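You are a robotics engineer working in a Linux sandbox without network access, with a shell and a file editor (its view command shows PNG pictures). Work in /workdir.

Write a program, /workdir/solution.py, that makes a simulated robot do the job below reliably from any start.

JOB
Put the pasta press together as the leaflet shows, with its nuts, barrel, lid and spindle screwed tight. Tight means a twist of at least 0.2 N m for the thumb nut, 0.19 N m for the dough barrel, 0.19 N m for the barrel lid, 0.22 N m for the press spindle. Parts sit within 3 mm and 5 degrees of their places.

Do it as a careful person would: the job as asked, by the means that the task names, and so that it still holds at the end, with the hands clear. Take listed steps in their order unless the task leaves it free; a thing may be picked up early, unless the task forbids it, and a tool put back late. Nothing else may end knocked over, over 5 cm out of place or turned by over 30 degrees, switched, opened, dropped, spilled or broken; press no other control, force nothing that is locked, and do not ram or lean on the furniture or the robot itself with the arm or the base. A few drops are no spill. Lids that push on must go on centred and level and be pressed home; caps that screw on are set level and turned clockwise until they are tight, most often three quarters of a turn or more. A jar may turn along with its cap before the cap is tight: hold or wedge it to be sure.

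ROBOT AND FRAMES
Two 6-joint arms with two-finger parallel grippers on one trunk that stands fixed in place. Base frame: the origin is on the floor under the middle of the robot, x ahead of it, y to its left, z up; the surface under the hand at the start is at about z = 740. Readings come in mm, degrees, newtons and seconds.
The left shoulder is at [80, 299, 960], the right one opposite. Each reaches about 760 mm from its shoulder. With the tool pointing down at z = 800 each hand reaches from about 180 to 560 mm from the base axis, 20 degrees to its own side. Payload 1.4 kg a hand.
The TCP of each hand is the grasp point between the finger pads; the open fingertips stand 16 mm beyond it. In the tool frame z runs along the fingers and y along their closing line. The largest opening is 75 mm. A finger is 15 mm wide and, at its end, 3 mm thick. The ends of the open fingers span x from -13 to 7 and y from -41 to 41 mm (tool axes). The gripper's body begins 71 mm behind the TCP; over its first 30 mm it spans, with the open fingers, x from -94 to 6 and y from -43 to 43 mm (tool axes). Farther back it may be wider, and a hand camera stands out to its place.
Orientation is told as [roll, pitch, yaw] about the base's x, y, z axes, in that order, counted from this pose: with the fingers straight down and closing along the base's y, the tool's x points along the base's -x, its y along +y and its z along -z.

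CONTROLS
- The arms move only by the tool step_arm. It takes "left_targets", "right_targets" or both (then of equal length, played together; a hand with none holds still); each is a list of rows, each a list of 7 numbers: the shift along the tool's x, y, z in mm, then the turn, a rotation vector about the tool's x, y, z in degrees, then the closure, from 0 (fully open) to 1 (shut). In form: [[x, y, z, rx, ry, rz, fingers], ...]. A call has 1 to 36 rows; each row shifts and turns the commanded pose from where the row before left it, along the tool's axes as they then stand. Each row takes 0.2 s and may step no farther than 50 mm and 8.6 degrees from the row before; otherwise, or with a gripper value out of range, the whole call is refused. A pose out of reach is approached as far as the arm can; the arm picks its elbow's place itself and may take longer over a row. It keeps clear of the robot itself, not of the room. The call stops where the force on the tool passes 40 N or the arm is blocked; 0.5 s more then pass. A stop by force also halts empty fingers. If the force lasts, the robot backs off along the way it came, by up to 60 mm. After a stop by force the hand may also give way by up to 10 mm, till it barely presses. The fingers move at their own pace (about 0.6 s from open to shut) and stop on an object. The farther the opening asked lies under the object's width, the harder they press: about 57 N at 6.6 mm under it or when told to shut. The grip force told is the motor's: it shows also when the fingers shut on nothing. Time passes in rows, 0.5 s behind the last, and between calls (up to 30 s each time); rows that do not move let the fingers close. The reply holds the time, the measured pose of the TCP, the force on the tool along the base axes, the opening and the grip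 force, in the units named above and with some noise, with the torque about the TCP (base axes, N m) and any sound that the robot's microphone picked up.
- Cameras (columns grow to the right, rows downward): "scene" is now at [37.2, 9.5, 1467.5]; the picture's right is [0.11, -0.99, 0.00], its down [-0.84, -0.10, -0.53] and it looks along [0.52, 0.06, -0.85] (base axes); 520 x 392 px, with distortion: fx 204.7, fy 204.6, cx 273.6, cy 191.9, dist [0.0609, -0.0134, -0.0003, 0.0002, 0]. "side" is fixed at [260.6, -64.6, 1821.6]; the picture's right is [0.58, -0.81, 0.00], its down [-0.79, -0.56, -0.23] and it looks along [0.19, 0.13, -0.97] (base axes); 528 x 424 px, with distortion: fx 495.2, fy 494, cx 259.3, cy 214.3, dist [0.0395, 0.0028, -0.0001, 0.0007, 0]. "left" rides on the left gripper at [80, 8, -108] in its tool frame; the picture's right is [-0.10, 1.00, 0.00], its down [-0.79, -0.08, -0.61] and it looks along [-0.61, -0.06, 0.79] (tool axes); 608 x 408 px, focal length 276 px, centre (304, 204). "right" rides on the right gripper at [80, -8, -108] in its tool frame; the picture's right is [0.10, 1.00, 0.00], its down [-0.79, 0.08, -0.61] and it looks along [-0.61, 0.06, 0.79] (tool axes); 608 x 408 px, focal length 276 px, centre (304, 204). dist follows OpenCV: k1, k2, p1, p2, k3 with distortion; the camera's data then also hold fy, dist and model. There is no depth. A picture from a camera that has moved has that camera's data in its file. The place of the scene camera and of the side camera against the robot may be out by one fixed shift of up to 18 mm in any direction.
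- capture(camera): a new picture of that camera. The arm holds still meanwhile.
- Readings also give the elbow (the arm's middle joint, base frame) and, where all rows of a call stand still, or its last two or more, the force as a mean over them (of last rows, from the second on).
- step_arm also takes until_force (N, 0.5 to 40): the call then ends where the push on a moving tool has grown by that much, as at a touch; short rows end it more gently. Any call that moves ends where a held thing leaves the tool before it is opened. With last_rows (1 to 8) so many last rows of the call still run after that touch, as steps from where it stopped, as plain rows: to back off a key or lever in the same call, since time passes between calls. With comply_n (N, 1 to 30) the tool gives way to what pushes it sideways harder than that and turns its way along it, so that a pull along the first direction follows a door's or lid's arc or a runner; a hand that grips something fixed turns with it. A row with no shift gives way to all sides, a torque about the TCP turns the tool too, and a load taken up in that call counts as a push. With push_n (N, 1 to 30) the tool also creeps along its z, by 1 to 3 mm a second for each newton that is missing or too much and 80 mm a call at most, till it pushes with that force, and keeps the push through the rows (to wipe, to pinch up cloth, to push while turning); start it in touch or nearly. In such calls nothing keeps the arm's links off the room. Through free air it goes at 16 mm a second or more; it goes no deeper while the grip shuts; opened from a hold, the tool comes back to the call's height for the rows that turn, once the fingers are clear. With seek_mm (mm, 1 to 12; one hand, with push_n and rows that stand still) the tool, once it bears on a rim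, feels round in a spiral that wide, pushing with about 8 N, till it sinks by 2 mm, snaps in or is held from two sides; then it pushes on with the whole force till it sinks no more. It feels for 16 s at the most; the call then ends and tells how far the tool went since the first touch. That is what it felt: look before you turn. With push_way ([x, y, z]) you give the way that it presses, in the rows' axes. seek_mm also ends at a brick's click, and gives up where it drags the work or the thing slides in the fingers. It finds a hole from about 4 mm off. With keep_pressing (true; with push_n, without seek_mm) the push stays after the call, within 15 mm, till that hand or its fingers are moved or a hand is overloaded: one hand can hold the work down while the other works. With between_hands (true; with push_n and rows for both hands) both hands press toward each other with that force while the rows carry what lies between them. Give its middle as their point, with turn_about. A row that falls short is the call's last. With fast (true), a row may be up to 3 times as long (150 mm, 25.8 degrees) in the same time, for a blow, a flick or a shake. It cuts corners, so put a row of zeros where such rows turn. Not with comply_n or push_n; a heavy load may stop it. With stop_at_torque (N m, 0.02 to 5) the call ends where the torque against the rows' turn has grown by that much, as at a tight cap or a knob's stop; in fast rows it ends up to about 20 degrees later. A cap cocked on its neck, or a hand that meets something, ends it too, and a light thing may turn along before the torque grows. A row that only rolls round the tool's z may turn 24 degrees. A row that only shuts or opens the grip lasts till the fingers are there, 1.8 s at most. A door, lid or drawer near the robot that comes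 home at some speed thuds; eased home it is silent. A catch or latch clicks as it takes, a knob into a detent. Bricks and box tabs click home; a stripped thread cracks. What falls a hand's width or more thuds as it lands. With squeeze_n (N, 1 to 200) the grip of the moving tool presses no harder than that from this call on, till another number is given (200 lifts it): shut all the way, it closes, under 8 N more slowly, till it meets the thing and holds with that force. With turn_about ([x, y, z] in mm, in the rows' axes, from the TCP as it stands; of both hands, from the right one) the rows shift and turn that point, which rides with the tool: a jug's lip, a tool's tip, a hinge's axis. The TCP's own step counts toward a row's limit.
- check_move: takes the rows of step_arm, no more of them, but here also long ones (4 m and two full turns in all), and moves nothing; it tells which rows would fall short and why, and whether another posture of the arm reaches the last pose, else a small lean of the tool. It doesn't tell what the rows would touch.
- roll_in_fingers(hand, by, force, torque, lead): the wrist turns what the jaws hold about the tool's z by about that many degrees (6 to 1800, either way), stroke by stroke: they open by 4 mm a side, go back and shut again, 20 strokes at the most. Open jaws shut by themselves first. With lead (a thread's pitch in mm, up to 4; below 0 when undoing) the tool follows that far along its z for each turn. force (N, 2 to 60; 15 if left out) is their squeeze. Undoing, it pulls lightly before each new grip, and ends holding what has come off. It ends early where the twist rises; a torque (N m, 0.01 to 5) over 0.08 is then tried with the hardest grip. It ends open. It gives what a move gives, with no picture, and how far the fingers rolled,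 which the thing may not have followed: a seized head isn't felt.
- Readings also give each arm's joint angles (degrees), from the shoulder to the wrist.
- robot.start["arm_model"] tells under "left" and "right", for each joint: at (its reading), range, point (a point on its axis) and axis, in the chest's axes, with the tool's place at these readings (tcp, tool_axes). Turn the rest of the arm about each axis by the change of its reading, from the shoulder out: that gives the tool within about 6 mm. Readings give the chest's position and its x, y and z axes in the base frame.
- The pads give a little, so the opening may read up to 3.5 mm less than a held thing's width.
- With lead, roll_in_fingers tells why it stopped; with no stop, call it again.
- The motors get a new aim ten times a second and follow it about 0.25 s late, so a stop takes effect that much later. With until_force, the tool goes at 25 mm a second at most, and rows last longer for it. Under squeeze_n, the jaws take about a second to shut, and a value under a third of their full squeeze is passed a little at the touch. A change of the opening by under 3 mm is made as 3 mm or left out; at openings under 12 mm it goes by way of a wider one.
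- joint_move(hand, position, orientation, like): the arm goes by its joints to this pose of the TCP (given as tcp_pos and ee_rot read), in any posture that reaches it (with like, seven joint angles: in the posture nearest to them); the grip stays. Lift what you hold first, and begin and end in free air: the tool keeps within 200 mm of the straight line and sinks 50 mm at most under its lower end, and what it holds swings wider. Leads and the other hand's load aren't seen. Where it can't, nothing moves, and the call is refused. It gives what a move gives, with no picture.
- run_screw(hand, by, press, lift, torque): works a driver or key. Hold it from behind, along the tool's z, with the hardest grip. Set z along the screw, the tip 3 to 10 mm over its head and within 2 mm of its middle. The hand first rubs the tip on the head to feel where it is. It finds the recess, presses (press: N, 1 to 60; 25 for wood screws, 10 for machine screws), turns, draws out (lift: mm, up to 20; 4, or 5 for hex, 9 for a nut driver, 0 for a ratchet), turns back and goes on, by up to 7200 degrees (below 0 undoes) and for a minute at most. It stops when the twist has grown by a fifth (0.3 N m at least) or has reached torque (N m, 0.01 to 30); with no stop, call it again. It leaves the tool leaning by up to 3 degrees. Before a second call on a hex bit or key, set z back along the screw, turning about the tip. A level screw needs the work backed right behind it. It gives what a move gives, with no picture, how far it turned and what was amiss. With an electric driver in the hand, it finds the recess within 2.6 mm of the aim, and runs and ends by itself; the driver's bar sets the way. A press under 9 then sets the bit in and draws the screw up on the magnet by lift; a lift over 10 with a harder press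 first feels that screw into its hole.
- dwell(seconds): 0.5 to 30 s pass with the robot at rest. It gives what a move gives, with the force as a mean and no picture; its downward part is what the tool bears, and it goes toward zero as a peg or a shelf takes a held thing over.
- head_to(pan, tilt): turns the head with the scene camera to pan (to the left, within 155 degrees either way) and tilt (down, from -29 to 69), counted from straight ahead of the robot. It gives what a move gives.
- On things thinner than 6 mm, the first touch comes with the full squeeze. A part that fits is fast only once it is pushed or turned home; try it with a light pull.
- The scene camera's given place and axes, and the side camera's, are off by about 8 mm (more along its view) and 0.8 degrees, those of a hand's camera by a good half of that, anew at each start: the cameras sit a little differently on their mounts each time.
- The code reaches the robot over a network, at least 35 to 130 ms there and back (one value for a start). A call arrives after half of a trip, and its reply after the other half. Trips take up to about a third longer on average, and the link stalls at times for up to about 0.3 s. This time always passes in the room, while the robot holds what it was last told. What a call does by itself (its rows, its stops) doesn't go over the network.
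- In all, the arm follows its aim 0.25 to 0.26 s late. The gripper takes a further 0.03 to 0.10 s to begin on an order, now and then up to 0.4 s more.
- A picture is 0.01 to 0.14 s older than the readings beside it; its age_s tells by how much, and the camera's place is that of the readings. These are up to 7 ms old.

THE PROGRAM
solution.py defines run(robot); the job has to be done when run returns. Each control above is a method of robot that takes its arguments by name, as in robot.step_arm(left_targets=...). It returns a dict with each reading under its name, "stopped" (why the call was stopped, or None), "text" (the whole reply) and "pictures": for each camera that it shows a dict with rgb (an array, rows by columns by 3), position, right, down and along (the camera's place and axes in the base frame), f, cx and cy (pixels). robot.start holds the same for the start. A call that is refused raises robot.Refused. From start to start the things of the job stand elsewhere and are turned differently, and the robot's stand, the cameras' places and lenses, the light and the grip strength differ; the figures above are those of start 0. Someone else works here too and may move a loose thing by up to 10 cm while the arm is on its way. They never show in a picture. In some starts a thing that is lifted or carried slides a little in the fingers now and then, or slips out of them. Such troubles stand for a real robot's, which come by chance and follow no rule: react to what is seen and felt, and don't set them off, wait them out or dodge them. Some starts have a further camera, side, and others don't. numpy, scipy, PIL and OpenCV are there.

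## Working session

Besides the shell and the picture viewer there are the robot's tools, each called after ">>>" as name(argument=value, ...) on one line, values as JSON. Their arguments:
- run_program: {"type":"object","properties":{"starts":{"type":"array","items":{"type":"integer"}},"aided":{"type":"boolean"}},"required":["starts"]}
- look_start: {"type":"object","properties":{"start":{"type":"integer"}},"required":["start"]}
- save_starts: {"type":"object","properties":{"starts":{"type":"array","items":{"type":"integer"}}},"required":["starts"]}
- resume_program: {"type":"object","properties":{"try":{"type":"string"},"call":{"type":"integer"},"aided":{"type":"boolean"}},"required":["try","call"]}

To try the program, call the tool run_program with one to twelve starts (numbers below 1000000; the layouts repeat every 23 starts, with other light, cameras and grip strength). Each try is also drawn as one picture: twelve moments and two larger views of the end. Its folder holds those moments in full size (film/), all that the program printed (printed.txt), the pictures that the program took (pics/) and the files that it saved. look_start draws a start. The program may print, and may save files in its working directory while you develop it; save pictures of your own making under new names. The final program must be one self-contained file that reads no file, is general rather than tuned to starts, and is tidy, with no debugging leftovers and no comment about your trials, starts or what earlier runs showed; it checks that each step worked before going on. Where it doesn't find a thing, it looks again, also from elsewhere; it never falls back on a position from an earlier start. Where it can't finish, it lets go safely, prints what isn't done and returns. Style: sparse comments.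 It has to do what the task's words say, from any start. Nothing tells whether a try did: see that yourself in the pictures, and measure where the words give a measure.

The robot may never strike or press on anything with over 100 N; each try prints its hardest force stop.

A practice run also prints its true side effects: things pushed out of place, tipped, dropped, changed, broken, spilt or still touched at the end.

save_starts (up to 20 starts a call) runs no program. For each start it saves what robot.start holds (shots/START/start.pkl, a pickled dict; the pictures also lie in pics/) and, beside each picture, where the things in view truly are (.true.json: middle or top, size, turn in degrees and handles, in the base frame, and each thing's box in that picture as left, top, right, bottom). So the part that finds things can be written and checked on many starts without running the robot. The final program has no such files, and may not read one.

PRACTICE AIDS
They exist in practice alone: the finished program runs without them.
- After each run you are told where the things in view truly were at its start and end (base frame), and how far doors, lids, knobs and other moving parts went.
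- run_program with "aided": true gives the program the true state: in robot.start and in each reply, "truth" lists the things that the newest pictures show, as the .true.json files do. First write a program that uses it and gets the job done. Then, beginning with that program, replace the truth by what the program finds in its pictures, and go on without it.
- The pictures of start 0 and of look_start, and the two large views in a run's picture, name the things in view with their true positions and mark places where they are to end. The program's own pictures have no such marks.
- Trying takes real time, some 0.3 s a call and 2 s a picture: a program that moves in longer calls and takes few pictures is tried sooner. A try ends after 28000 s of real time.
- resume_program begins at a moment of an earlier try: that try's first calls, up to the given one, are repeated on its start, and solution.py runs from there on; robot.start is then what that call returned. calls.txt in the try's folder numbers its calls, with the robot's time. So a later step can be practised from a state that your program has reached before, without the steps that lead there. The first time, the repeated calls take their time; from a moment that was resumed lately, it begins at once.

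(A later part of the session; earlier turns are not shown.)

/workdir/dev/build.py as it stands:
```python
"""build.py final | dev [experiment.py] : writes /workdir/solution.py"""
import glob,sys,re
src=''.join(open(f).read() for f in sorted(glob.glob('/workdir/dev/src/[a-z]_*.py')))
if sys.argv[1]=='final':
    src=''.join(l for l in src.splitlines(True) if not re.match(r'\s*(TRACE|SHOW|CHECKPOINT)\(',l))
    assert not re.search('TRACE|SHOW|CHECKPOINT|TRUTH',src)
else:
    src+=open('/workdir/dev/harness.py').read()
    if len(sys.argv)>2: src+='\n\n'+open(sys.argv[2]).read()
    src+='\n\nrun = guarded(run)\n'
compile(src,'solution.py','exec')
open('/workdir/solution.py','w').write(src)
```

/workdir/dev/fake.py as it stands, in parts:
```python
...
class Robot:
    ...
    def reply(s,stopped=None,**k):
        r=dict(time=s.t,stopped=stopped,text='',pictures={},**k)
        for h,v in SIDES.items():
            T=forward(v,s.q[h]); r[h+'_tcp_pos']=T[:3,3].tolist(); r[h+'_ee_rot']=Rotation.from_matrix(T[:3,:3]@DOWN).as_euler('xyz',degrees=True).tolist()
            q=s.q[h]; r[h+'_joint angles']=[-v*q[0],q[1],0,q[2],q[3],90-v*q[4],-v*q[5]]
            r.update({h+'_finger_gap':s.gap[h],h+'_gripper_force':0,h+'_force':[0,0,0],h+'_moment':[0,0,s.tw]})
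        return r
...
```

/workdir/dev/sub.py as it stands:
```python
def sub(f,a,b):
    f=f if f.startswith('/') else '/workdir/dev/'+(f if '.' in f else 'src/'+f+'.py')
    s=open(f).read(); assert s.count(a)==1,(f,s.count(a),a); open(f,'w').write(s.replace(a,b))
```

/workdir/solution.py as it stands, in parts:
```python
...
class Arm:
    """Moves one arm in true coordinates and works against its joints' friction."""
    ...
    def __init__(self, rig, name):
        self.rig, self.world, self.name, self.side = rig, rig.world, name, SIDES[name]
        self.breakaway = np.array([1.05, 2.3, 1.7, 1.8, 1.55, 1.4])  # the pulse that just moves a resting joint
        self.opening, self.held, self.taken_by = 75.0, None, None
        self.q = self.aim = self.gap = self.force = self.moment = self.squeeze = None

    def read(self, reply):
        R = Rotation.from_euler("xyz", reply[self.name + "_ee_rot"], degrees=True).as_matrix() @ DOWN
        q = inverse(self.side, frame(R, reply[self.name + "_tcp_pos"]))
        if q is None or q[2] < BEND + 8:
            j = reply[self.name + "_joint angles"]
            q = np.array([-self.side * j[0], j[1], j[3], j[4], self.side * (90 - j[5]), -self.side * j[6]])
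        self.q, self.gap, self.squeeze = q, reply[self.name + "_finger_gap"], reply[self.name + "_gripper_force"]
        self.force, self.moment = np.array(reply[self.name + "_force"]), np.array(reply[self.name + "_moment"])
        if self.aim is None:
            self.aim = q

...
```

```bash
cd /workdir/dev; cat src/g_hands.py | tail -c +14001
```

```text
.held
        arm.sync()
        if thing and arm.grips(8) and abs(arm.taken_by.tilt) <= TILTS[-1]:
            move = self.plan_aside(arm, thing, [[(0, arm.taken_by)]])
            if move.cost < np.inf:
                self.set_down(move)
                return
        if thing and arm.grips(8):
            arm.glide(raised(arm.tool(), TABLE - part_balls(thing.shape, arm.tool() @ self.world.local(thing))[:, 2].min()))
        if thing:
            self.let_go(arm)
        elif not arm.opening:
            arm.grip(min(arm.gap + 18, 75))
        if arm.tool()[2, 3] < 985:
            self.withdraw(arm, 75)

    def haul(self, site):
        """Pulls the base toward the site by one of its rods."""
        world, base = self.world, self.world.one("base")
        cost, arm, grip, way = plan_haul(self.arms, site)
        if cost == np.inf:
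            raise Setback("no rod of the base can be reached")
        TRACE("HAUL", cost, arm.name, grip, way[0], way[-1])
        foot = apply(inv(world.pose(base)), way[0])
        self.come_to(arm, base, grip, foot, 62)
        arm.grip(0)
        if not arm.grips():
            raise Setback("the rod is not between the fingers")
        goal, start, lag = grip_frame(way[-1], grip), arm.tool(), np.zeros(6)
        for q in arm.line(start, goal, 18) + [arm.near(goal)] * 4:
            if (goal - arm.tool())[:2, 3] @ (goal - start)[:2, 3] < 5 * norm((goal - start)[:2, 3]):
                break
            if arm.send(np.linspace(arm.aim, q + lag, 4)[1:]):
                break
            lag = np.clip(arm.aim - arm.q, -15, 15)
        TRACE("hauled", arm.tool()[:3, 3], goal[:3, 3], lag, arm.force)
        arm.relax()
        B = world.pose(base)
        world.stand(base, B[:2, 3] + apply(arm.tool(), PINCH)[:2] - way[0, :2], heading(B[:, 0]), 0)
        arm.grip(30)
        self.withdraw(arm, 80)
        self.refind(base)
        TRACE("base now", world.pose(base)[:2, 3], heading(world.pose(base)[:, 0]), TRUTH("base"))

    def bring_base(self):
        """Clears a way for the base and pulls it to where both arms can work over it."""
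        world, base, site = self.world, self.world.one("base"), None
        for _ in range(14):
            middle = world.pose(base)[:2, 3]
            near, far = sorted(reach(side, middle) for side in (1, -1))
            there = middle[0] > 255 and 300 < near < 378 + 3 * max(self.hauls - 4, 0) and far < 405 + 15 * self.hauls
            if site is None and not there:
                site = plan_site(world, self.free)
            way = middle[None] if there else corridor(world, site)
            blockers = [t for t in in_the_way(world, way, margin_at_end=16 if there else 24) if t.kind in PARTS]
            TRACE("SITE", site, there, [t.kind for t in blockers])
            if blockers:
                self.set_aside(min(blockers, key=lambda t: world.pose(t)[0, 3]), way=way)
            elif there:
                return
            else:
                self.hauls += 1
                self.haul(site)
            CHECKPOINT(self, "bring_base")
        raise Setback("the base does not come to its site")
```

```bash
cd /workdir/dev; cat src/h_job.py
```

```text
# ---------------------------------------------------------------- the job

ORDER = ["dish"] + ["leg"] * 3 + ["plate"] + ["nut"] * 3 + ["die", "barrel", "piston", "lid", "spindle"]
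TIGHT = .65  # N m as read, with up to a third of it lost in the wrist's friction


class Job(Hands):
    def seat(self, kind, rod):
        """The frame of a part that is in its place."""
        world = self.world
        T = world.pose(world.one("base")) @ shift(*(RODS[rod] if kind in ("leg", "nut") else (0, 0)), PARTS[kind].seat)
        under = dict(die="plate", barrel="plate", piston="barrel", lid="barrel", spindle="lid").get(kind)
        if under:
            T[:2, 3] = world.pose(world.one(under))[:2, 3]
        return T

    def within(self, thing, height):
        """Whether a part stands upright in its place, or up to some height over it."""
        T = self.world.pose(thing)
        off = T[:3, 3] - self.seat(thing.kind, thing.rod)[:3, 3]
        return norm(off[:2]) < 2.8 and -3 < off[2] < height + 2.3 and lean(T) < 4.5

    def fix(self, thing, yaw=0, height=0):
        """Notes that a part is on the press."""
        base = self.world.one("base")
        T = frame(rz(yaw), self.seat(thing.kind, thing.rod)[:3, 3] + height * UP)
        self.world.place(thing, inv(self.world.pose(base)) @ T, [.4, .4, .5, .2, .2, 3 * (thing.shape.period > 0)], base)

    def plan(self, things):
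        """The easiest move of one of these like parts to a place that is free."""
        kind, moves = things[0].kind, []
        rods = sorted(set(range(World.COUNTS[kind])) - {t.rod for t in self.world.all(kind) if t.fitted})
        seats = [self.seat(kind, rod) for rod in rods]
        for arm, thing in product(self.arms, things):
            move = plan_move(arm, thing, seats, plan_takes(arm, thing, TILTS[:1] if kind in TURNED_IN else TILTS))
            moves.append(move._replace(cost=move.cost + .3 * (arm is not self.active)))
        move = min(moves, key=lambda m: (m.cost, self.world.pose(m.thing)[0, 3]))
        move.thing.rod = next(rod for rod, seat in zip(rods, seats) if seat is move.target)
        return move

    def over(self, move, height):
        """The tool's frame that has the held part's foot at a height over the mouth of its place."""
        thing, part = move.thing, PARTS[move.thing.kind]
        return self.carrying(move, raised(self.seat(thing.kind, thing.rod), part.mouth - part.seat + height))

    def foot(self, arm):
        """Where the held part's foot is, seen from the mouth of its place."""
        thing, part = arm.held, PARTS[arm.held.kind]
        mouth = self.seat(thing.kind, thing.rod)[:3, 3] + UP * (part.mouth - part.seat)
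        return (arm.tool() @ self.world.local(thing))[:3, 3] - mouth

    def entered(self, arm):
        *off, height = self.foot(arm)
        return norm(off) < 12 and height < (-3.5 if arm.held.kind in TURNED_IN else -7.5)

    def check_both(self, arm):
        """Makes sure of the held part and of the press under it."""
        base = self.world.one("base")
        self.check_hold(arm)
        if base.match is not None and base.match < .35:
            raise Setback("the base is not where it was")

    def line_up(self, move, offset):
        arm, thing = move.arm, move.thing
        for count in range(4):
            self.check_both(arm)
            q = arm.q
            if arm.settle(shift(*offset, 0) @ self.over(move, 0), self.world.local(thing)[:3, 3], across=.9, along=2.5,
                          twist=.7 if thing.kind == "plate" else 12, dip=5) and (count or q is arm.q):
                return

    def enter(self, move):
        """Lowers the held part into the mouth of its place; if it lands on the rim, tries round about."""
        world, arm, thing = self.world, move.arm, move.thing
        arm.travel(self.over(move, 22))
        world.loosen(world.one("base"), [.5, .5, 0, 0, 0, .3])
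        self.check_both(arm)
        for offset in [(0, 0), (0, 0), *circle(2, 6)[[0, 3, 1, 4, 2, 5]]]:
            arm.glide(self.over(move, 6), step=8)
            self.line_up(move, offset)
            TRACE("before", self.foot(arm))
            arm.dip(self.foot(arm)[2] + 8)
            TRACE("peck", thing.kind, offset, self.foot(arm), "lean", lean(arm.tool() @ world.local(thing)), arm.aim - arm.q)
            if thing.kind == "dish":
                return
            roll = arm.q[5]
            if thing.kind in TURNED_IN:
                self.stroke(arm, thing, self.over(move, -11), 16)
                self.check_hold(arm)
            elif self.foot(arm)[2] > -8:
                arm.dip(12)
            TRACE("then", self.foot(arm))
            if self.entered(arm):
                return
            if thing.kind in TURNED_IN:
                arm.follow(arm.arc(arm.tool(), self.seat(thing.kind, thing.rod)[:3, 3], roll - arm.q[5], 16), fast=True)
                arm.glide(raised(arm.tool(), 10))
        raise Setback(f"the {thing.kind} does not go in")

    def slide_home(self, move):
        arm, part = move.arm, PARTS[move.thing.kind]
        while (depth := -self.foot(arm)[2]) < part.guided - 3:
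            arm.glide(self.over(move, -min(depth + 20, part.guided)), step=7)
            TRACE("slide", self.foot(arm), arm.aim - arm.q)
            if -self.foot(arm)[2] < depth + 2:
                break
        if part.guided == part.mouth - part.seat:
            arm.dip(np.clip(self.foot(arm)[2] + part.guided + 3, 2, 12))
            TRACE("home", self.foot(arm), arm.aim - arm.q)

    def insert(self, things):
        """Takes one of these like parts and sets it in its place, or on its thread."""
        move = self.plan(things)
        for _ in range(3):
            if move.cost < (4.5 if move.thing.kind in TURNED_IN else 8):
                break
            self.set_aside(move.thing, [min((1, -1), key=lambda side: reach(side, move.target[:2, 3]))])
            move = self.plan([move.thing])
        arm, thing = move.arm, move.thing
        TRACE("INSERT", thing.kind, thing.rod, move.cost, arm.name, move.take, move.put)
        if move.cost == np.inf:
            raise Setback(f"there is no way to put the {thing.kind} in")
        self.take(move)
        self.enter(move)
        height = THREADS[thing.kind].length if thing.kind in THREADS else 0
        if thing.kind in TURNED_IN:
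            arm.held = None
            self.fix(thing, 0, height - 1)
        else:
            self.slide_home(move)
            self.fix(thing, heading(self.let_go(arm)[:, 0]), height)
            self.withdraw(arm, 40 if height else 65)
        return thing

    def stroke(self, arm, thing, start, step):
        """Grips a part and turns it as far as the wrist goes; tells whether it got tight."""
        axis = self.seat(thing.kind, thing.rod)[:3, 3]
        out = heading(axis - shoulder(arm.side))
        for _ in range(4):
            left = wrap(heading(-arm.tool()[:, 0]) - out) + THREADS[thing.kind].sweep
            start = spun(start, axis, wrap(heading(-start[:, 0]) - heading(-arm.tool()[:, 0])))
            stopped = left > 4 and arm.follow(arm.arc(start, axis, left, step), opening=0 if arm.opening else None,
                                              fast=True, stop_at_torque=.25 + step / 80)
            TRACE("stroke", apply(arm.tool(), PINCH) - axis, arm.q[5], arm.aim - arm.q, arm.moment, arm.gap)
            if left > 4 and not arm.grips():
                raise Setback(f"the fingers missed the {thing.kind}")
            if not stopped:
                return arm.moment[2] > TIGHT
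            if self.tighten(arm, axis):
                return True
        return False

    @staticmethod
    def tighten(arm, axis):
        """Turns on in small steps; tells whether the twist rose well over what is asked."""
        start = arm.tool()
        for angle in range(3, 36, 2):
            if arm.q[5] > HIGHEST[5] - 8:
                break
            arm.follow([arm.near(spun(start, axis, angle))])
            TRACE("tighten", angle, arm.aim - arm.q, arm.moment, arm.gap)
            if arm.moment[2] > TIGHT:
                return True
            if arm.moment[2] < .27 and angle > 6:
                break
        return False

    def first_grip(self, arm, thing):
        """The grip with which a stroke begins; on the spindle, the fingers lie beside the handle."""
        T = self.world.pose(thing)
        out = heading(T[:3, 3] - shoulder(arm.side))
        aside = wrap(heading(T[:, 0]) - out - 14, 180) + 14 if thing.kind == "spindle" else THREADS[thing.kind].sweep
        return Grip(out + aside, 0, HOLDS[thing.kind][0])

    def come_over(self, thing):
        """Brings the upright fingers round a part that sits on its thread."""
        def room(arm):
            foot = self.world.pose(thing)[:3, 3]
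            grip = Grip(heading(foot - shoulder(arm.side)), 0, HOLDS[thing.kind][0])
            return min(spare(arm.joints(grip_frame(foot, grip))), 6) + (arm is self.active)

        self.sight(self.active, thing, .5)
        arm = max(self.arms, key=room)
        self.come_to(arm, thing, self.first_grip(arm, thing), far=36)

    def screw(self, thing):
        """Turns a part that sits on its thread, stroke by stroke, till it is tight."""
        world, kind, thread, hold = self.world, thing.kind, THREADS[thing.kind], HOLDS[thing.kind][0]
        if self.active.opening:
            self.come_over(thing)
        arm, seat, bias = self.active, self.seat(kind, thing.rod)[:3, 3], np.zeros(3)
        out, advance = heading(seat - shoulder(arm.side)), thread.pitch * thread.sweep / 180

        def height():
            return world.pose(thing)[2, 3] - seat[2]

        def start():
            return grip_frame(seat + height() * UP, self.first_grip(arm, thing))

        for count in range(int(thread.length / advance) + 8):
            if not arm.opening:
                end = shift(*bias) @ start()
                back = wrap(heading(-arm.tool()[:, 0]) - out) - wrap(heading(-end[:, 0]) - out)
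                first = raised(spun(end, seat, -back), thread.lift)
                path = arm.arc(first, seat, back, 16)
                if thread.lift:
                    path = [arm.near(first)] * 2 + path + [path[-1], arm.near(end)]
                arm.follow(path, opening=hold.opening, fast=True)
                bias = np.clip(bias - .6 * (arm.tool() - start())[:3, 3], -6, 6)
                TRACE("back", count, height(), (arm.tool() - start())[:3, 3], arm.q[5])
                if count % 4 == 0:
                    world.loosen(thing, [0, 0, 1.5, 0, 0, 0])
                    self.look(arm, thing)
                    TRACE("   seen", height(), "truth", TRUTH(kind))
                arm.settle(start(), PINCH, across=3.5, along=2.5, twist=8, tilt=2.5, tries=4)
            ahead = heading(world.pose(thing)[:, 0]) - heading(arm.tool()[:, 0])
            tight = self.stroke(arm, thing, start(), 16 if height() > (1.6 if count else 4.5) else 8)
            self.fix(thing, heading(arm.tool()[:, 0]) + ahead, 0 if tight else max(height() - advance, 0))
            if tight:
                arm.relax()
                arm.grip(hold.opening)
                self.withdraw(arm, 50)
                return
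        raise Setback(f"the {kind} does not get tight")

    def put_in(self, kind):
        """Puts the next part of a kind in its place, from wherever it is, and checks that it sits."""
        world = self.world
        if not any(leg.fitted for leg in world.all("leg")):
            self.bring_base()
        things = [t for t in world.all(kind) if not t.fitted]
        thing = next((t for t in things if t.parent), None)
        if not (thing and self.within(thing, THREADS[kind].length + 3 if kind in THREADS else 0)):
            thing = self.insert([thing] if thing else things)
        CHECKPOINT(self, "inserted")
        if kind in THREADS:
            self.screw(thing)
            world.loosen(world.one("base"), [.7, .7, 0, 0, 0, 2])
        world.loosen(thing, [.7, .7, 2, 1.5, 1.5, 0])
        self.look(self.active, thing)
        TRACE("CHECK", kind, thing.match, world.local(thing)[:3, 3], lean(world.local(thing)), "truth", TRUTH(kind), TRUTH("base"))
        if not (seen(thing, .62) and self.within(thing, 0) or self.inspect(thing) and self.within(thing, 0)):
            raise Setback(f"the {kind} does not sit right")
        if kind not in ("plate", "dish"):
            self.fix(thing, heading(world.pose(thing)[:, 0]))
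        thing.fitted = True
        TRACE("FITTED", kind, thing.match, world.local(thing)[:3, 3], "truth", TRUTH(kind), TRUTH("base"))
        CHECKPOINT(self, kind)

    def refind(self, thing):
        """A part that was last near its place is first looked for there."""
        if thing.kind in ORDER:
            T = self.world.pose(thing)
            off = T[:3, 3] - self.seat(thing.kind, thing.rod)[:3, 3]
            if norm(off[:2]) < 15:
                length = THREADS[thing.kind].length if thing.kind in THREADS else 0
                self.fix(thing, heading(T[:, 0]), np.clip(off[2], 0, length) if thing.parent else length)
                if self.inspect(thing):
                    return
        super().refind(thing)

    def free_hand(self):
        """A part that is already in the mouth of its place is left there."""
        arm = self.active
        if arm.held and self.entered(arm):
            arm.sync()
            self.let_go(arm)
        super().free_hand()

    def recover(self):
        """Frees the hand, finds the press and the part in work again, and stands up what has toppled."""
        world, base = self.world, self.world.one("base")
        self.free_hand()
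        if self.busy:
            middle = np.r_[world.pose(base)[:2, 3], TABLE + 50]
            if not (base.known and any(seen(base, .55) for _ in islice(self.views(middle, 190), 2))):
                self.refind(base)
            if self.busy is not base and not self.busy.fitted:
                self.refind(self.busy)
        for thing in loose_things(world):
            self.stand_up(thing)

    def find_all(self):
        world, pics = self.world, self.survey()
        if self.free is None:
            calibrate(world, pics)
            if world.one("base").known:
                self.free = free_table(world, pics)
        else:
            self.pick_out(pics)
        missing = {t.kind for t in world.things if not t.known and t.kind in HOLDS}
        TRACE("FOUND", [(t.kind, world.pose(t)[:2, 3].round()) for t in world.things if t.known])
        if missing:
            raise Setback("not found: " + ", ".join(sorted(missing)))

    def persist(self, step, *arguments):
        """Does a step, and anew after a setback."""
        for attempt in range(9):
            try:
                if attempt:
                    self.recover()
                return step(*arguments)
            except Setback as setback:
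                print("Setback:", setback)
                TRACE("SETBACK", setback)
        raise Setback("too many setbacks")

    def assemble(self):
        for arm in self.arms:
            arm.sync()
            arm.follow([inverse(arm.side, station(arm.side, *PARK))])
        self.persist(self.find_all)
        CHECKPOINT(self, "surveyed")
        self.persist(self.bring_base)
        for kind in ORDER:
            self.persist(self.put_in, kind)

    def retire(self):
        """Leaves the hands empty and clear."""
        for _ in range(3):
            try:
                if self.active:
                    self.free_hand()
                    self.active.travel(station(self.active.side, *PARK))
                return
            except Setback as setback:
                print("Setback:", setback)


def run(robot):
    job = Job(robot)
    try:
        job.assemble()
    except Setback as setback:
        print("Stopping:", setback)
    finally:
        job.retire()
        left = [t.kind for t in job.world.things if t.kind in ORDER and not t.fitted]
        print("Not done: " + ", ".join(left) if left else "The pasta press is put together.")
```

```bash
cd /workdir; grep -h -i "SOUND" runs/039_*/out.txt | cut -c1-200 | sort | uniq -c | sort -rn | head -20; echo; for d in runs/039_*; do echo $d $(grep -c SETBACK $d/out.txt); grep SETBACK $d/out.txt | cut -c1-120; done; ls runs/039_start116 | head -30; cat dev/t38.py
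```

```text
runs/039_start116 0
runs/039_start117 2
73s #47 SETBACK not found: spindle
828s #485 SETBACK the nut is not where it was
runs/039_start118 1
929s #522 SETBACK the die is not where it was
runs/039_start119 0
runs/039_start120 1
231s #138 SETBACK the leg is not where it was
runs/039_start121 4
246s #153 SETBACK the dish slipped out
302s #185 SETBACK the left arm was stopped: stopped in row 11 (left hand): the held thing left the tool; the commanded p
545s #365 SETBACK the right arm was stopped: stopped in row 5 (right hand): the held thing left the tool; the commanded 
1044s #590 SETBACK the left arm was stopped: stopped in row 7 (left hand): the held thing left the tool; the commanded p
runs/039_start122 0
runs/039_start123 1
424s #295 SETBACK the nut is not where it was
runs/039_start124 2
122s #61 SETBACK the right arm was stopped: stopped in row 9 (right hand): the held thing left the tool; the commanded p
494s #327 SETBACK the plate is not where it was
runs/039_start125 1
1039s #592 SETBACK the piston is not where it was
runs/039_start126 1
386s #244 SETBACK the dish is not where it was
runs/039_start127 0
calls.txt
ck_0047.pkl
ck_0068.pkl
ck_0100.pkl
ck_0126.pkl
ck_0127.pkl
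ck_0160.pkl
ck_0161.pkl
ck_0189.pkl
ck_0190.pkl
ck_0228.pkl
ck_0229.pkl
ck_0256.pkl
ck_0257.pkl
ck_0277.pkl
ck_0311.pkl
ck_0332.pkl
ck_0363.pkl
ck_0380.pkl
ck_0410.pkl
ck_0438.pkl
ck_0439.pkl
ck_0479.pkl
ck_0495.pkl
ck_0525.pkl
ck_0526.pkl
ck_0569.pkl
ck_0583.pkl
ck_0613.pkl
ck_0665.pkl
from lib import *
import re
rows=[]
for d in sorted(glob.glob('/workdir/runs/03[457]_start*')):
    try: S=pickle.load(open(d+'/sends.pkl','rb'))
    except Exception: continue
    L=open(d+'/out.txt').read().splitlines()
    stops={int(l.split()[1][1:]):int(re.findall(r'row (\d+)',l)[0]) for l in L if 'STOPPED' in l and 'torque grew' in l}
    after={}
    for l in L:
        if ' send stopped ' in l: after[int(l.split()[1][1:])]=np.array(re.findall(r'\[([-\d. e]+)\]',l)[-1].split(),float)
    strokes={int(l.split()[1][1:]) for l in L if ' stroke [' in l}
    prev=None
    for name,side,n,q0,aim,aims,q1,held,force,moment in S:
        if name=='follow' and n in strokes and len(aims)>2 and aims[-1][5]>q0[5]+3:
            second=prev==n or any(f'#{k} tighten' in '\n'.join(L) for k in (n-1,n-2) if (k==n-1 and n-1 not in stops) or (k==n-2 and n-1 in stops))
            first=aims[0] if second else q0-[0,.3,.15,0,0,0]
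            w=turn_of(forward(side,first)[:3,:3]@forward(side,aim)[:3,:3].T)
            stopped=n-1 in stops
            m=after.get(n-1,moment)
            nxt=[l for l in L if ' tighten ' in l and n<int(l.split()[1][1:])<=n+3]
            mz=max([float(re.findall(r'\[([-\d. e]+)\]',l)[-1].split()[2]) for l in nxt],default=0) if stopped else m[2]
            rows.append((second,stopped,mz,w,m,d[-12:],n,stops.get(n-1)))
for second in (0,1):
    R=[r for r in rows if r[0]==second]
    print('second',second,len(R),'false',sum(r[1] and r[2]<.27 for r in R),'true',sum(r[1] and r[2]>=.27 for r in R),'missed',sum(not r[1] and r[2]>.6 for r in R))
print('missed'); [print(r[0],r[3],r[4],r[5],r[6]) for r in rows if not r[1] and r[2]>.6]
print('false'); [print(r[0],r[3],r[4],round(r[3]@r[4]/norm(r[3]),2),r[7]) for r in [r for r in rows if r[1] and r[2]<.27][:25]]
print('true'); [print(r[0],r[3],r[4],round(r[3]@r[4]/norm(r[3]),2),r[7]) for r in [r for r in rows if r[1] and r[2]>=.27][:25]]
```

```bash
cd /workdir/dev; python build.py final; wc /workdir/solution.py; python -m pyflakes /workdir/solution.py 2>&1 | head; grep -n "#" /workdir/solution.py
```

```text
  2147  13473 104219 /workdir/solution.py
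python3.13: No module named pyflakes
21:# ---------------------------------------------------------------- frames
94:# ---------------------------------------------------------------- arm kinematics
152:# An arm's errors: joint offsets, sag, backlash, shoulder place, camera mount and a local rest.
178:# ---------------------------------------------------------------- the parts
185:        self.tubes = tubes      # x, y, inner radius, outer radius, foot, top
186:        self.patches = patches  # colour, inner radius, outer radius, z
187:        self.period = period    # the turn after which it looks the same; 0 if round
193:# Edges. One that often does not show is faint: its absence counts for little.
245:# How far from upright each part can come to rest after a fall.
273:# A finger's corners in the tool frame; y counts outward from its pad.
332:# ---------------------------------------------------------------- pictures
353:        self.image = cv2.GaussianBlur(np.float32(shot["rgb"][:300]), (0, 0), .7)  # below lies the gripper
473:        self.parent = None  # None on the table, a side while held, or the thing it is fixed to
491:        self.strangers = []  # tubes round whatever else stands on the table
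687:            # Neighbouring points share their errors, so a thing counts as a few points only.
703:# ---------------------------------------------------------------- finding things
896:# ---------------------------------------------------------------- clearance
922:# The robot's own stand, neck and shoulders.
966:# ---------------------------------------------------------------- moving an arm
971:    TRAIL = np.array([.3, 1.3, 1.05, 1.4, 1.05, .95])  # how far a moving joint trails its command
972:    GIVE = np.array([0, .025, .07, .31, .31, .31])  # degrees for each N mm of load per degree
977:        self.breakaway = np.array([1.05, 2.3, 1.7, 1.8, 1.55, 1.4])  # the pulse that just moves a resting joint
1060:            except Setback:  # too near the robot itself
1209:# ---------------------------------------------------------------- planning
1211:PINCH = np.array([-1.0, 0, 7])  # the middle of the pads' ends, in the tool frame
1212:HEEL = np.array([-94.0, 0, -71])  # the corner of the gripper's body
1214:# The ways to hold each part: the height of the pinch, the width there, the opening to come with, the side of the
1215:# fingers that the dish's middle lies on, and how far short the fingers stop.
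1224:# The heights of a part's foot over the table where it meets its place and where it sits, and how far it is led in.
1229:# For each thread: its pitch and length, how far the hand turns to either side, and how far it rises to turn back.
1233:TURNED_IN = ("nut", "barrel", "lid")  # these find their threads only while they turn
1480:    lead = np.r_[(site - middle) * 60 / left, 0]  # the soft arm is commanded this far ahead
1500:# ---------------------------------------------------------------- looking, taking and putting
1502:# Poses from which the left hand looks over the table: x, y, z, yaw, tilt. The right hand mirrors them.
1507:FLOORS = dict(base=(12, 95), dish=(20,), plate=(82,), barrel=(159,))  # where a falling part may land on the press
1508:GAZE = np.array([-.61, 0, .79])  # where the camera looks, past the TCP
1826:# ---------------------------------------------------------------- the job
1829:TIGHT = .65  # N m as read, with up to a third of it lost in the wrist's friction
```

```bash
cd /workdir/dev; cat harness.py; cat > lint.py <<'E'
import ast,sys,re,collections
src=open('/workdir/solution.py').read(); tree=ast.parse(src)
words=collections.Counter(re.findall(r'[A-Za-z_]\w*',src))
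print('once:',sorted(w for w in {n.id for n in ast.walk(tree) if isinstance(n,ast.Name) and isinstance(n.ctx,ast.Store)}|{n.name for n in ast.walk(tree) if isinstance(n,(ast.FunctionDef,ast.ClassDef))}|{n.attr for n in ast.walk(tree) if isinstance(n,ast.Attribute) and isinstance(n.ctx,ast.Store)}|{a.asname or a.name for n in ast.walk(tree) if isinstance(n,(ast.Import,ast.ImportFrom)) for a in n.names} if words[w]==1))
for f in ast.walk(tree):
    if isinstance(f,ast.FunctionDef):
        st={n.id for n in ast.walk(f) if isinstance(n,ast.Name) and isinstance(n.ctx,ast.Store)}|{a.arg for a in f.args.args}
        ld={n.id for n in ast.walk(f) if isinstance(n,ast.Name) and isinstance(n.ctx,ast.Load)}
        un=st-ld-{'_','self'}
        if un: print(f.name,f.lineno,un)
at_st={n.attr for n in ast.walk(tree) if isinstance(n,ast.Attribute) and isinstance(n.ctx,ast.Store)}
at_ld={n.attr for n in ast.walk(tree) if isinstance(n,ast.Attribute) and isinstance(n.ctx,ast.Load)}
print('attrs never read',at_st-at_ld)
print('long',[(i+1,len(l)) for i,l in enumerate(src.splitlines()) if len(l)>125])
E
python lint.py
```

```text
# ================================================================ development harness
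import os, pickle, sys, time, traceback
cv2.setNumThreads(1)
np.set_printoptions(precision=2, suppress=True, linewidth=200, legacy="1.25")
_LOG = open("out.txt", "w", buffering=1)
os.makedirs("ov", exist_ok=True)
DEV = dict(n=0, t=0.0, truth=[], rig=None, robot=None)
NAME = {'pasta press base': 'base', 'pasta dish': 'dish', 'three-armed plate': 'plate', 'wooden leg': 'leg', 'pasta die': 'die',
        'dough piston': 'piston', 'dough barrel': 'barrel', 'barrel lid': 'lid', 'press spindle': 'spindle', 'thumb nut': 'nut',
        'spindle holder': 'holder'}


def TRACE(*a):
    a = [round(float(v), 2) if isinstance(v, (float, np.floating)) else v for v in a]
    print(f"{DEV['t']:.0f}s #{DEV['n']}", *a, file=_LOG)


_call = Rig.call


def _traced_call(self, control, **k):
    DEV["rig"] = self
    try:
        r = _call(self, control, **k)
    except Exception as e:
        DEV["n"] += 1
        TRACE("REFUSED", control, e)
        raise
    DEV["n"] += 1
    DEV["t"] = r.get("time", DEV["t"])
    DEV["reply"] = r
    if DEV["t"] > DEV.get("cap", 2300):
        raise RuntimeError("TIME CAP")
    if r.get("truth"):
        DEV["truth"] = r["truth"]
    if r["stopped"]:
        TRACE("STOPPED", control, r["stopped"])
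    for line in r["text"].splitlines():
        if "sound" in line or "microphone" in line or "hear" in line:
            TRACE("SOUND", line)
    if control not in ("step_arm", "capture", "joint_move", "dwell") or "seek_mm" in k:
        TRACE("TEXT", " | ".join(l for l in r["text"].splitlines() if not l.startswith(("left_", "right_", "chest", "head", "time")))[:500])
    return r


Rig.call = _traced_call
_send, SENDS = Arm.send, []


def _logged_send(self, aims, opening=None, **options):
    before, aim = self.q, self.aim
    out = _send(self, aims, opening, **options)
    SENDS.append((sys._getframe(1).f_code.co_name, self.side, DEV["n"], before, aim, np.array(aims), self.q, self.held and self.held.kind, self.force, self.moment))
    return out


Arm.send = _logged_send
_look = Arm.look
os.makedirs("st", exist_ok=True)


def _saved_look(self):
    pic = _look(self)
    if self.world.one("base").known:
        d = _plain(self.rig, ("free",))
        d["world"]["P"] = np.float32(d["world"]["P"])
        pickle.dump(dict(d, pic=(pic.side, pic.q, pic.lag, pic.gap, pic.f), truth=DEV["truth"],
                         png=cv2.imencode(".png", DEV["reply"]["pictures"][self.name]["rgb"][:300])[1]), open(f"st/{DEV['n']:04d}.pkl", "wb"))
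    return pic


Arm.look = _saved_look


def save_overlay(w, pic, name):
    im = cv2.resize(np.uint8(pic.image[:, :, ::-1]), None, fx=2, fy=2, interpolation=cv2.INTER_CUBIC)
    for t, X, u, n, _ in w.outlines(pic, list(w.scene(pic)), w.x):
        for p in u:
            cv2.circle(im, tuple(int(v) for v in (p + .5) * 2), 1, (0, 255, 0) if (t.match or 0) >= .5 else (255, 0, 255), -1)
    cv2.putText(im, name, (5, 22), 0, .8, (0, 0, 255), 2)
    cv2.imwrite(f"ov/{name}.jpg", im)


def SHOW(job, pic):
    w = job.world
    save_overlay(w, pic, f"{DEV['n']:04d}")
    TRACE("look", " ".join(f"{t.kind}{'*' * (t.parent in (1, -1))}:{t.match:.2f}" for t in w.things if t.match is not None))


def TRUTH(kind):
    return " ".join(f"({t['centre'][0]:.0f},{t['centre'][1]:.0f} z{t['foot_top_z'][0] - 740:.0f}-{t['foot_top_z'][1] - 740:.0f} yaw{t['yaw']:.0f} tilt{t['tilt']})"
                    for t in DEV["truth"] if NAME.get(t["name"]) == kind and (kind == "base" or t["foot_top_z"][0] > 741))


def _plain(job, skip=()):
    w = job.world
    index = {t: i for i, t in enumerate(w.things)}
    ref = lambda v: ("thing", index[v]) if isinstance(v, Thing) else ("arm", job.arms.index(v)) if isinstance(v, Arm) else ("grip", (*v[:2], tuple(v[2]))) if isinstance(v, Grip) else v
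    pack = lambda o, skip: {k: ref(v) for k, v in vars(o).items() if k not in skip}
    return dict(n=DEV["n"], t=DEV["t"], world=pack(w, ("things",)), things=[pack(t, ("shape",)) for t in w.things],
                arms=[pack(a, ("rig", "world")) for a in job.arms], job=pack(job, ("robot", "world", "arms", "pictures") + skip))


def CHECKPOINT(job, label):
    pickle.dump(_plain(job), open(f"ck_{DEV['n']:04d}.pkl", "wb"))
    TRACE("CHECKPOINT", label)


def RESTORE(job, path):
    d, w = pickle.load(open(path, "rb")), job.world
    def un(v):
        if not (isinstance(v, tuple) and len(v) == 2 and isinstance(v[0], str)):
            return v
        return Grip(*v[1][:2], Hold(*v[1][2])) if v[0] == "grip" else (w.things if v[0] == "thing" else job.arms)[v[1]]
    for o, state in [(w, d["world"]), (job, d["job"]), *zip(w.things, d["things"]), *zip(job.arms, d["arms"])]:
        vars(o).update({k: un(v) for k, v in state.items()})
    DEV["n"], DEV["t"] = d["n"], d["t"]
    w.P = np.float64(w.P)


def guarded(body):
    def run(robot):
        DEV["robot"] = robot
        t0 = time.process_time()
        try:
            body(robot)
        except Exception:
            traceback.print_exc(file=_LOG)
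            print("CRASH", traceback.format_exc()[-150:])
        pickle.dump(SENDS, open("sends.pkl", "wb"))
        TRACE("END cpu", round(time.process_time() - t0))
    return run
once: ['run']
attrs never read {'squeeze', 'force'}
long []
```

```bash
cd /workdir/dev; grep -h "SOUND" ../runs/*/out.txt | cut -d' ' -f3- | cut -c1-100 | sort | uniq -c | sort -rn | head; cat > e.py <<'E'
from sub import sub
sub('e_arm','''self.q = self.aim = self.gap = self.force = self.moment = self.squeeze = None''','''self.q = self.aim = self.gap = self.moment = None''')
sub('e_arm','''        self.q, self.gap, self.squeeze = q, reply[self.name + "_finger_gap"], reply[self.name + "_gripper_force"]
        self.force, self.moment = np.array(reply[self.name + "_force"]), np.array(reply[self.name + "_moment"])
''','''        self.q, self.gap, self.moment = q, reply[self.name + "_finger_gap"], np.array(reply[self.name + "_moment"])
''')
h=open('harness.py').read()
h=h.replace('''Rig.call = _traced_call
''','''Rig.call = _traced_call
_read = Arm.read


def _full_read(self, reply):
    _read(self, reply)
    self.force, self.squeeze = np.array(reply[self.name + "_force"]), reply[self.name + "_gripper_force"]


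Arm.read = _full_read
''')
open('harness.py','w').write(h)
E
python e.py; python build.py final; python lint.py; sed -n 345,412p ../solution.py; cat fake.py | head -60
```

```text
      2 SOUND heard: thud
once: ['run']
attrs never read set()
long []


class Picture:
    """A hand camera's picture with the readings of its arm."""

    def __init__(self, shot, side, q, lag, gap):
        self.side, self.q, self.lag, self.gap = side, q, lag, gap
        self.f, self.centre = shot["f"], np.array([shot["cx"], shot["cy"]]) - .5
        self.image = cv2.GaussianBlur(np.float32(shot["rgb"][:300]), (0, 0), .7)  # below lies the gripper
        dx, dy = (cv2.Sobel(self.image, -1, i, 1 - i, scale=1 / 8) for i in (1, 0))
        self.slopes = np.dstack([(dx * dx).sum(2), (dx * dy).sum(2), (dy * dy).sum(2)])
        self.camera = self.on_tool = self.clear = self.maps = None

    def prepare(self, camera, on_tool):
        self.camera, self.on_tool = camera, on_tool
        fingers = np.zeros(self.image.shape[:2], np.uint8)
        for s in (1, -1):
            corners = self.pixels(apply(inv(on_tool), (FINGER + [0, self.gap / 2, 0]) * [1, s, 1]))
            for part in (corners[:9], corners[6:]):
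                cv2.fillConvexPoly(fingers, cv2.convexHull(np.round(part).astype(np.int32)), 1)
        self.clear = 1 - cv2.dilate(fingers, np.ones((7, 7), np.uint8))
        self.clear[-3:] = self.clear[:3] = self.clear[:, :3] = self.clear[:, -3:] = 0

    def colour(self, name):
        """How much each pixel is of that colour, from 0 to 255, judged against the table's."""
        if self.maps is None:
            log = np.log(self.image + 8)
            tones = np.dstack([log[..., 0] - log[..., 1], log[..., 2] - log[..., 1], log[..., 1]])
            wooden = (tones[..., 0] - tones[..., 1] > .22) & (tones[..., 1] < -.1) & (self.clear > 0)
            a, b, light = cv2.split(tones - np.median(tones[wooden] if wooden.any() else tones[0], 0))
            grey = ramp(b - a, .2, .4)
            maps = dict(red=ramp(a, .15, .35), steel=grey * ramp(light, -1.3, -.9), white=grey * ramp(light, -.2, .05),
                        brass=ramp(-b - 1.4 * a, .12, .25), dark=ramp(-light, .2, .55),
                        spotted=ramp(cv2.morphologyEx(light, cv2.MORPH_BLACKHAT, np.ones((15, 15))), .2, .5),
                        wood=ramp(-np.hypot(a, b), -.2, -.1) * ramp(light, -.6, -.35))
            maps["spotted"] = cv2.dilate(maps["spotted"], np.ones((3, 3)))
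            self.maps = {key: np.uint8(255 * value) for key, value in maps.items()}
        return self.maps[name]

    def from_above(self, image, z):
        """The picture laid on the level plane at height z, in the cells of the table's map."""
        back = inv(self.camera) @ shift(*MAP_CORNER, z) @ np.diag([CELL, CELL, 1, 1])
        K = np.array([[self.f, 0, self.centre[0]], [0, self.f, self.centre[1]], [0, 0, 1]])
        flat = cv2.warpPerspective(image, K @ back[:3, [1, 0, 3]], MAP_SIZE[::-1],
                                   flags=cv2.INTER_LINEAR | cv2.WARP_INVERSE_MAP)
        depth = back[2, 0] * np.arange(MAP_SIZE[0])[:, None] + back[2, 1] * np.arange(MAP_SIZE[1]) + back[2, 3]
        return np.float32(flat) * ((depth > 30) & (depth < 600))

    def pixels(self, X):
        return X[..., :2] / np.maximum(X[..., 2:], 1) * self.f + self.centre

    def on_plane(self, pixel, z):
        ray = self.camera[:3, :3] @ np.r_[(pixel - self.centre) / self.f, 1]
        return self.camera[:3, 3] + ray * (z - self.camera[2, 3]) / min(ray[2], -1e-3)

    @staticmethod
    def sample(image, u):
        if not u.size:
            return np.zeros(u.shape[:-1] + image.shape[2:], image.dtype)
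        grid = np.clip(u, -999, 9999).astype(np.float32).reshape(-1, u.shape[-2], 2)
        return cv2.remap(image, grid, None, cv2.INTER_LINEAR).reshape(u.shape[:-1] + image.shape[2:])

    def visible(self, X, blockers):
        shown = (X[:, 2] > 30) & (self.sample(self.clear, self.pixels(X)) > 0)
        for shape, A in blockers:
            back = inv(A)
            shown &= ~hidden(apply(back, X), back[:3, 3], shape.tubes)
        return shown
"""fake.py layout [fault rate] : runs /workdir/solution.py (any build) on an ideal robot with stubbed sight"""
import runpy,os,sys,shutil,random
sys.path.insert(0,'/workdir/dev'); import lib, numpy as np, cv2
L=int(sys.argv[1]); RATE=float(sys.argv[2]) if len(sys.argv)>2 else 0; random.seed(L)
D=f'/tmp/fake_start{92+L}'; shutil.rmtree(D,ignore_errors=True); os.makedirs(D); os.chdir(D)
M=runpy.run_path('/workdir/solution.py'); G=M['turn'].__globals__; globals().update({k:v for k,v in G.items() if not k.startswith('__')})
rgb=cv2.imread('/workdir/shots/0/pics/000_left.png')[:,:,::-1].copy(); JOB=[]
init=Job.__init__
def _init(self,r): JOB.append(self); init(self,r)
Job.__init__=_init
class Robot:
    class Refused(Exception): pass
    def __init__(s):
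        s.cmd={h:station(v,*PARK) for h,v in SIDES.items()}; s.q={h:inverse(v,s.cmd[h]) for h,v in SIDES.items()}; s.gap=dict(left=75,right=75); s.t=0; s.tw=0; s.n=0; s.turning=0; s.start=s.reply()
    def reply(s,stopped=None,**k):
        r=dict(time=s.t,stopped=stopped,text='',pictures={},**k)
        for h,v in SIDES.items():
            T=forward(v,s.q[h]); r[h+'_tcp_pos']=T[:3,3].tolist(); r[h+'_ee_rot']=Rotation.from_matrix(T[:3,:3]@DOWN).as_euler('xyz',degrees=True).tolist()
            q=s.q[h]; r[h+'_joint angles']=[-v*q[0],q[1],0,q[2],q[3],90-v*q[4],-v*q[5]]
            r.update({h+'_finger_gap':s.gap[h],h+'_gripper_force':0,h+'_force':[0,0,0],h+'_moment':[0,0,s.tw]})
        return r
    def go(s,h,pulse=False):
        q=inverse(SIDES[h],s.cmd[h])
        if q is None: return
        lag=(Arm.TRAIL+Arm.drag(q))*(1.25 if pulse else 1); d=q+[0,.3+.4*s.turning,.15,0,0,0]-s.q[h]; s.q[h]=s.q[h]+np.sign(d)*np.maximum(abs(d)-lag,0)*(.6 if pulse else 1)
    def step_arm(s,left_targets=None,right_targets=None,fast=False,stop_at_torque=None,**o):
        h,rows=('left',left_targets) if left_targets else ('right',right_targets); assert 0<len(rows)<=36; arm=JOB[0].arms[h=='right']
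        s.n+=bool(stop_at_torque); s.turning=bool(stop_at_torque)
        for i,r in enumerate(rows):
            assert norm(r[:3])<=50*(1+2*fast) and norm(r[3:6])<=8.6*(1+2*fast) and 0<=r[6]<=1,r
            s.cmd[h]=s.cmd[h]@nudge(np.array(r[:6])); s.go(h,sys._getframe(3+('TRACE' in G)*2).f_code.co_name=='pulse'); s.t+=.2
            s.gap[h]=75*(1-r[6]) if r[6]<1 else (arm.taken_by.hold.width-.5 if s.gap[h]>0 and random.random()>RATE/30 else 0)
            if r[6]<1: s.tw=0
            if stop_at_torque and s.n%5==0 and i>len(rows)/2: s.tw=1; return s.reply('torque')
        s.t+=.5; return s.reply()
    def joint_move(s,hand,position,orientation):
        s.cmd[hand]=frame(Rotation.from_euler('xyz',orientation,degrees=True).as_matrix()@DOWN,position); s.go(hand); return s.reply()
    def capture(s,camera): return dict(stopped=None,text='',pictures={camera:dict(rgb=rgb,f=276.,cx=304,cy=204)})
    def dwell(s,seconds): return s.reply()
def observe(w,pic):
    pic.prepare(*w.cameras(pic,w.x))
    for t in w.things: t.match=.2 if t is JOB[0].busy and random.random()<RATE else .9
World.observe=observe; World.find_heading=lambda *a:None
def calibrate(w,pics):
    src=lib.world_of(L)
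    for pic in pics: w.observe(pic)
    for t,u in zip(w.things,src.things):
        if u.known: w.place(t,src.pose(u),np.zeros(6))
def free_table(w,pics):
    free=np.ones(MAP_SIZE,np.uint8); cells=map_cells(); free[cells[...,0]<165]=0; free[cells[...,0]>760]=0
    return CELL*cv2.distanceTransform(np.pad(free,1),cv2.DIST_L2,5)[1:-1,1:-1]
def locate(w,pics,*a,**k):
    for t in w.things:
        if not t.known and t.kind!='holder' and random.random()<.8:
            T=w.pose(t); w.stand(t,SITE[-1]+np.random.normal(size=2)*8 if t.kind=='base' and SITE and norm(SITE[-1]-T[:2,3])<90 else T[:2,3] if not t.parent else (400,250),heading(T[:,0]),1)
def candidates(w,pics,t,slack,floor=TABLE):
    T=w.pose(t); xy=T[:2,3] if T[2,3]<TABLE+40 and gaps_to(w,w.one('base'),T[:2,3])>40 else spare_spots(w,JOB[0].free,t,T[:2,3],[1])[0]
    return [(.6,resting(t.shape,xy))]*(floor==TABLE and random.random()<.8)
def best_pose(w,pics,t,xy): return resting(t.shape,xy,random.random()*360,random.choice((0,0,*TIPS.get(t.kind,()))))
SITE=[]; _ps=plan_site
```

```bash
cd /workdir/dev; cp -r src src_bak5; (timeout 500 python fake.py 3 2>&1 | tail -5) & (timeout 500 python fake.py 11 0.03 2>&1 | tail -8); wait
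```

```text
Setback: the plate does not go in
The pasta press is put together.
sim time 1265
Setback: the piston slipped out
Setback: the piston slipped out
Setback: the nut is not where it was
Setback: the piston is not where it was
Setback: the spindle is not where it was
The pasta press is put together.
sim time 1091
```

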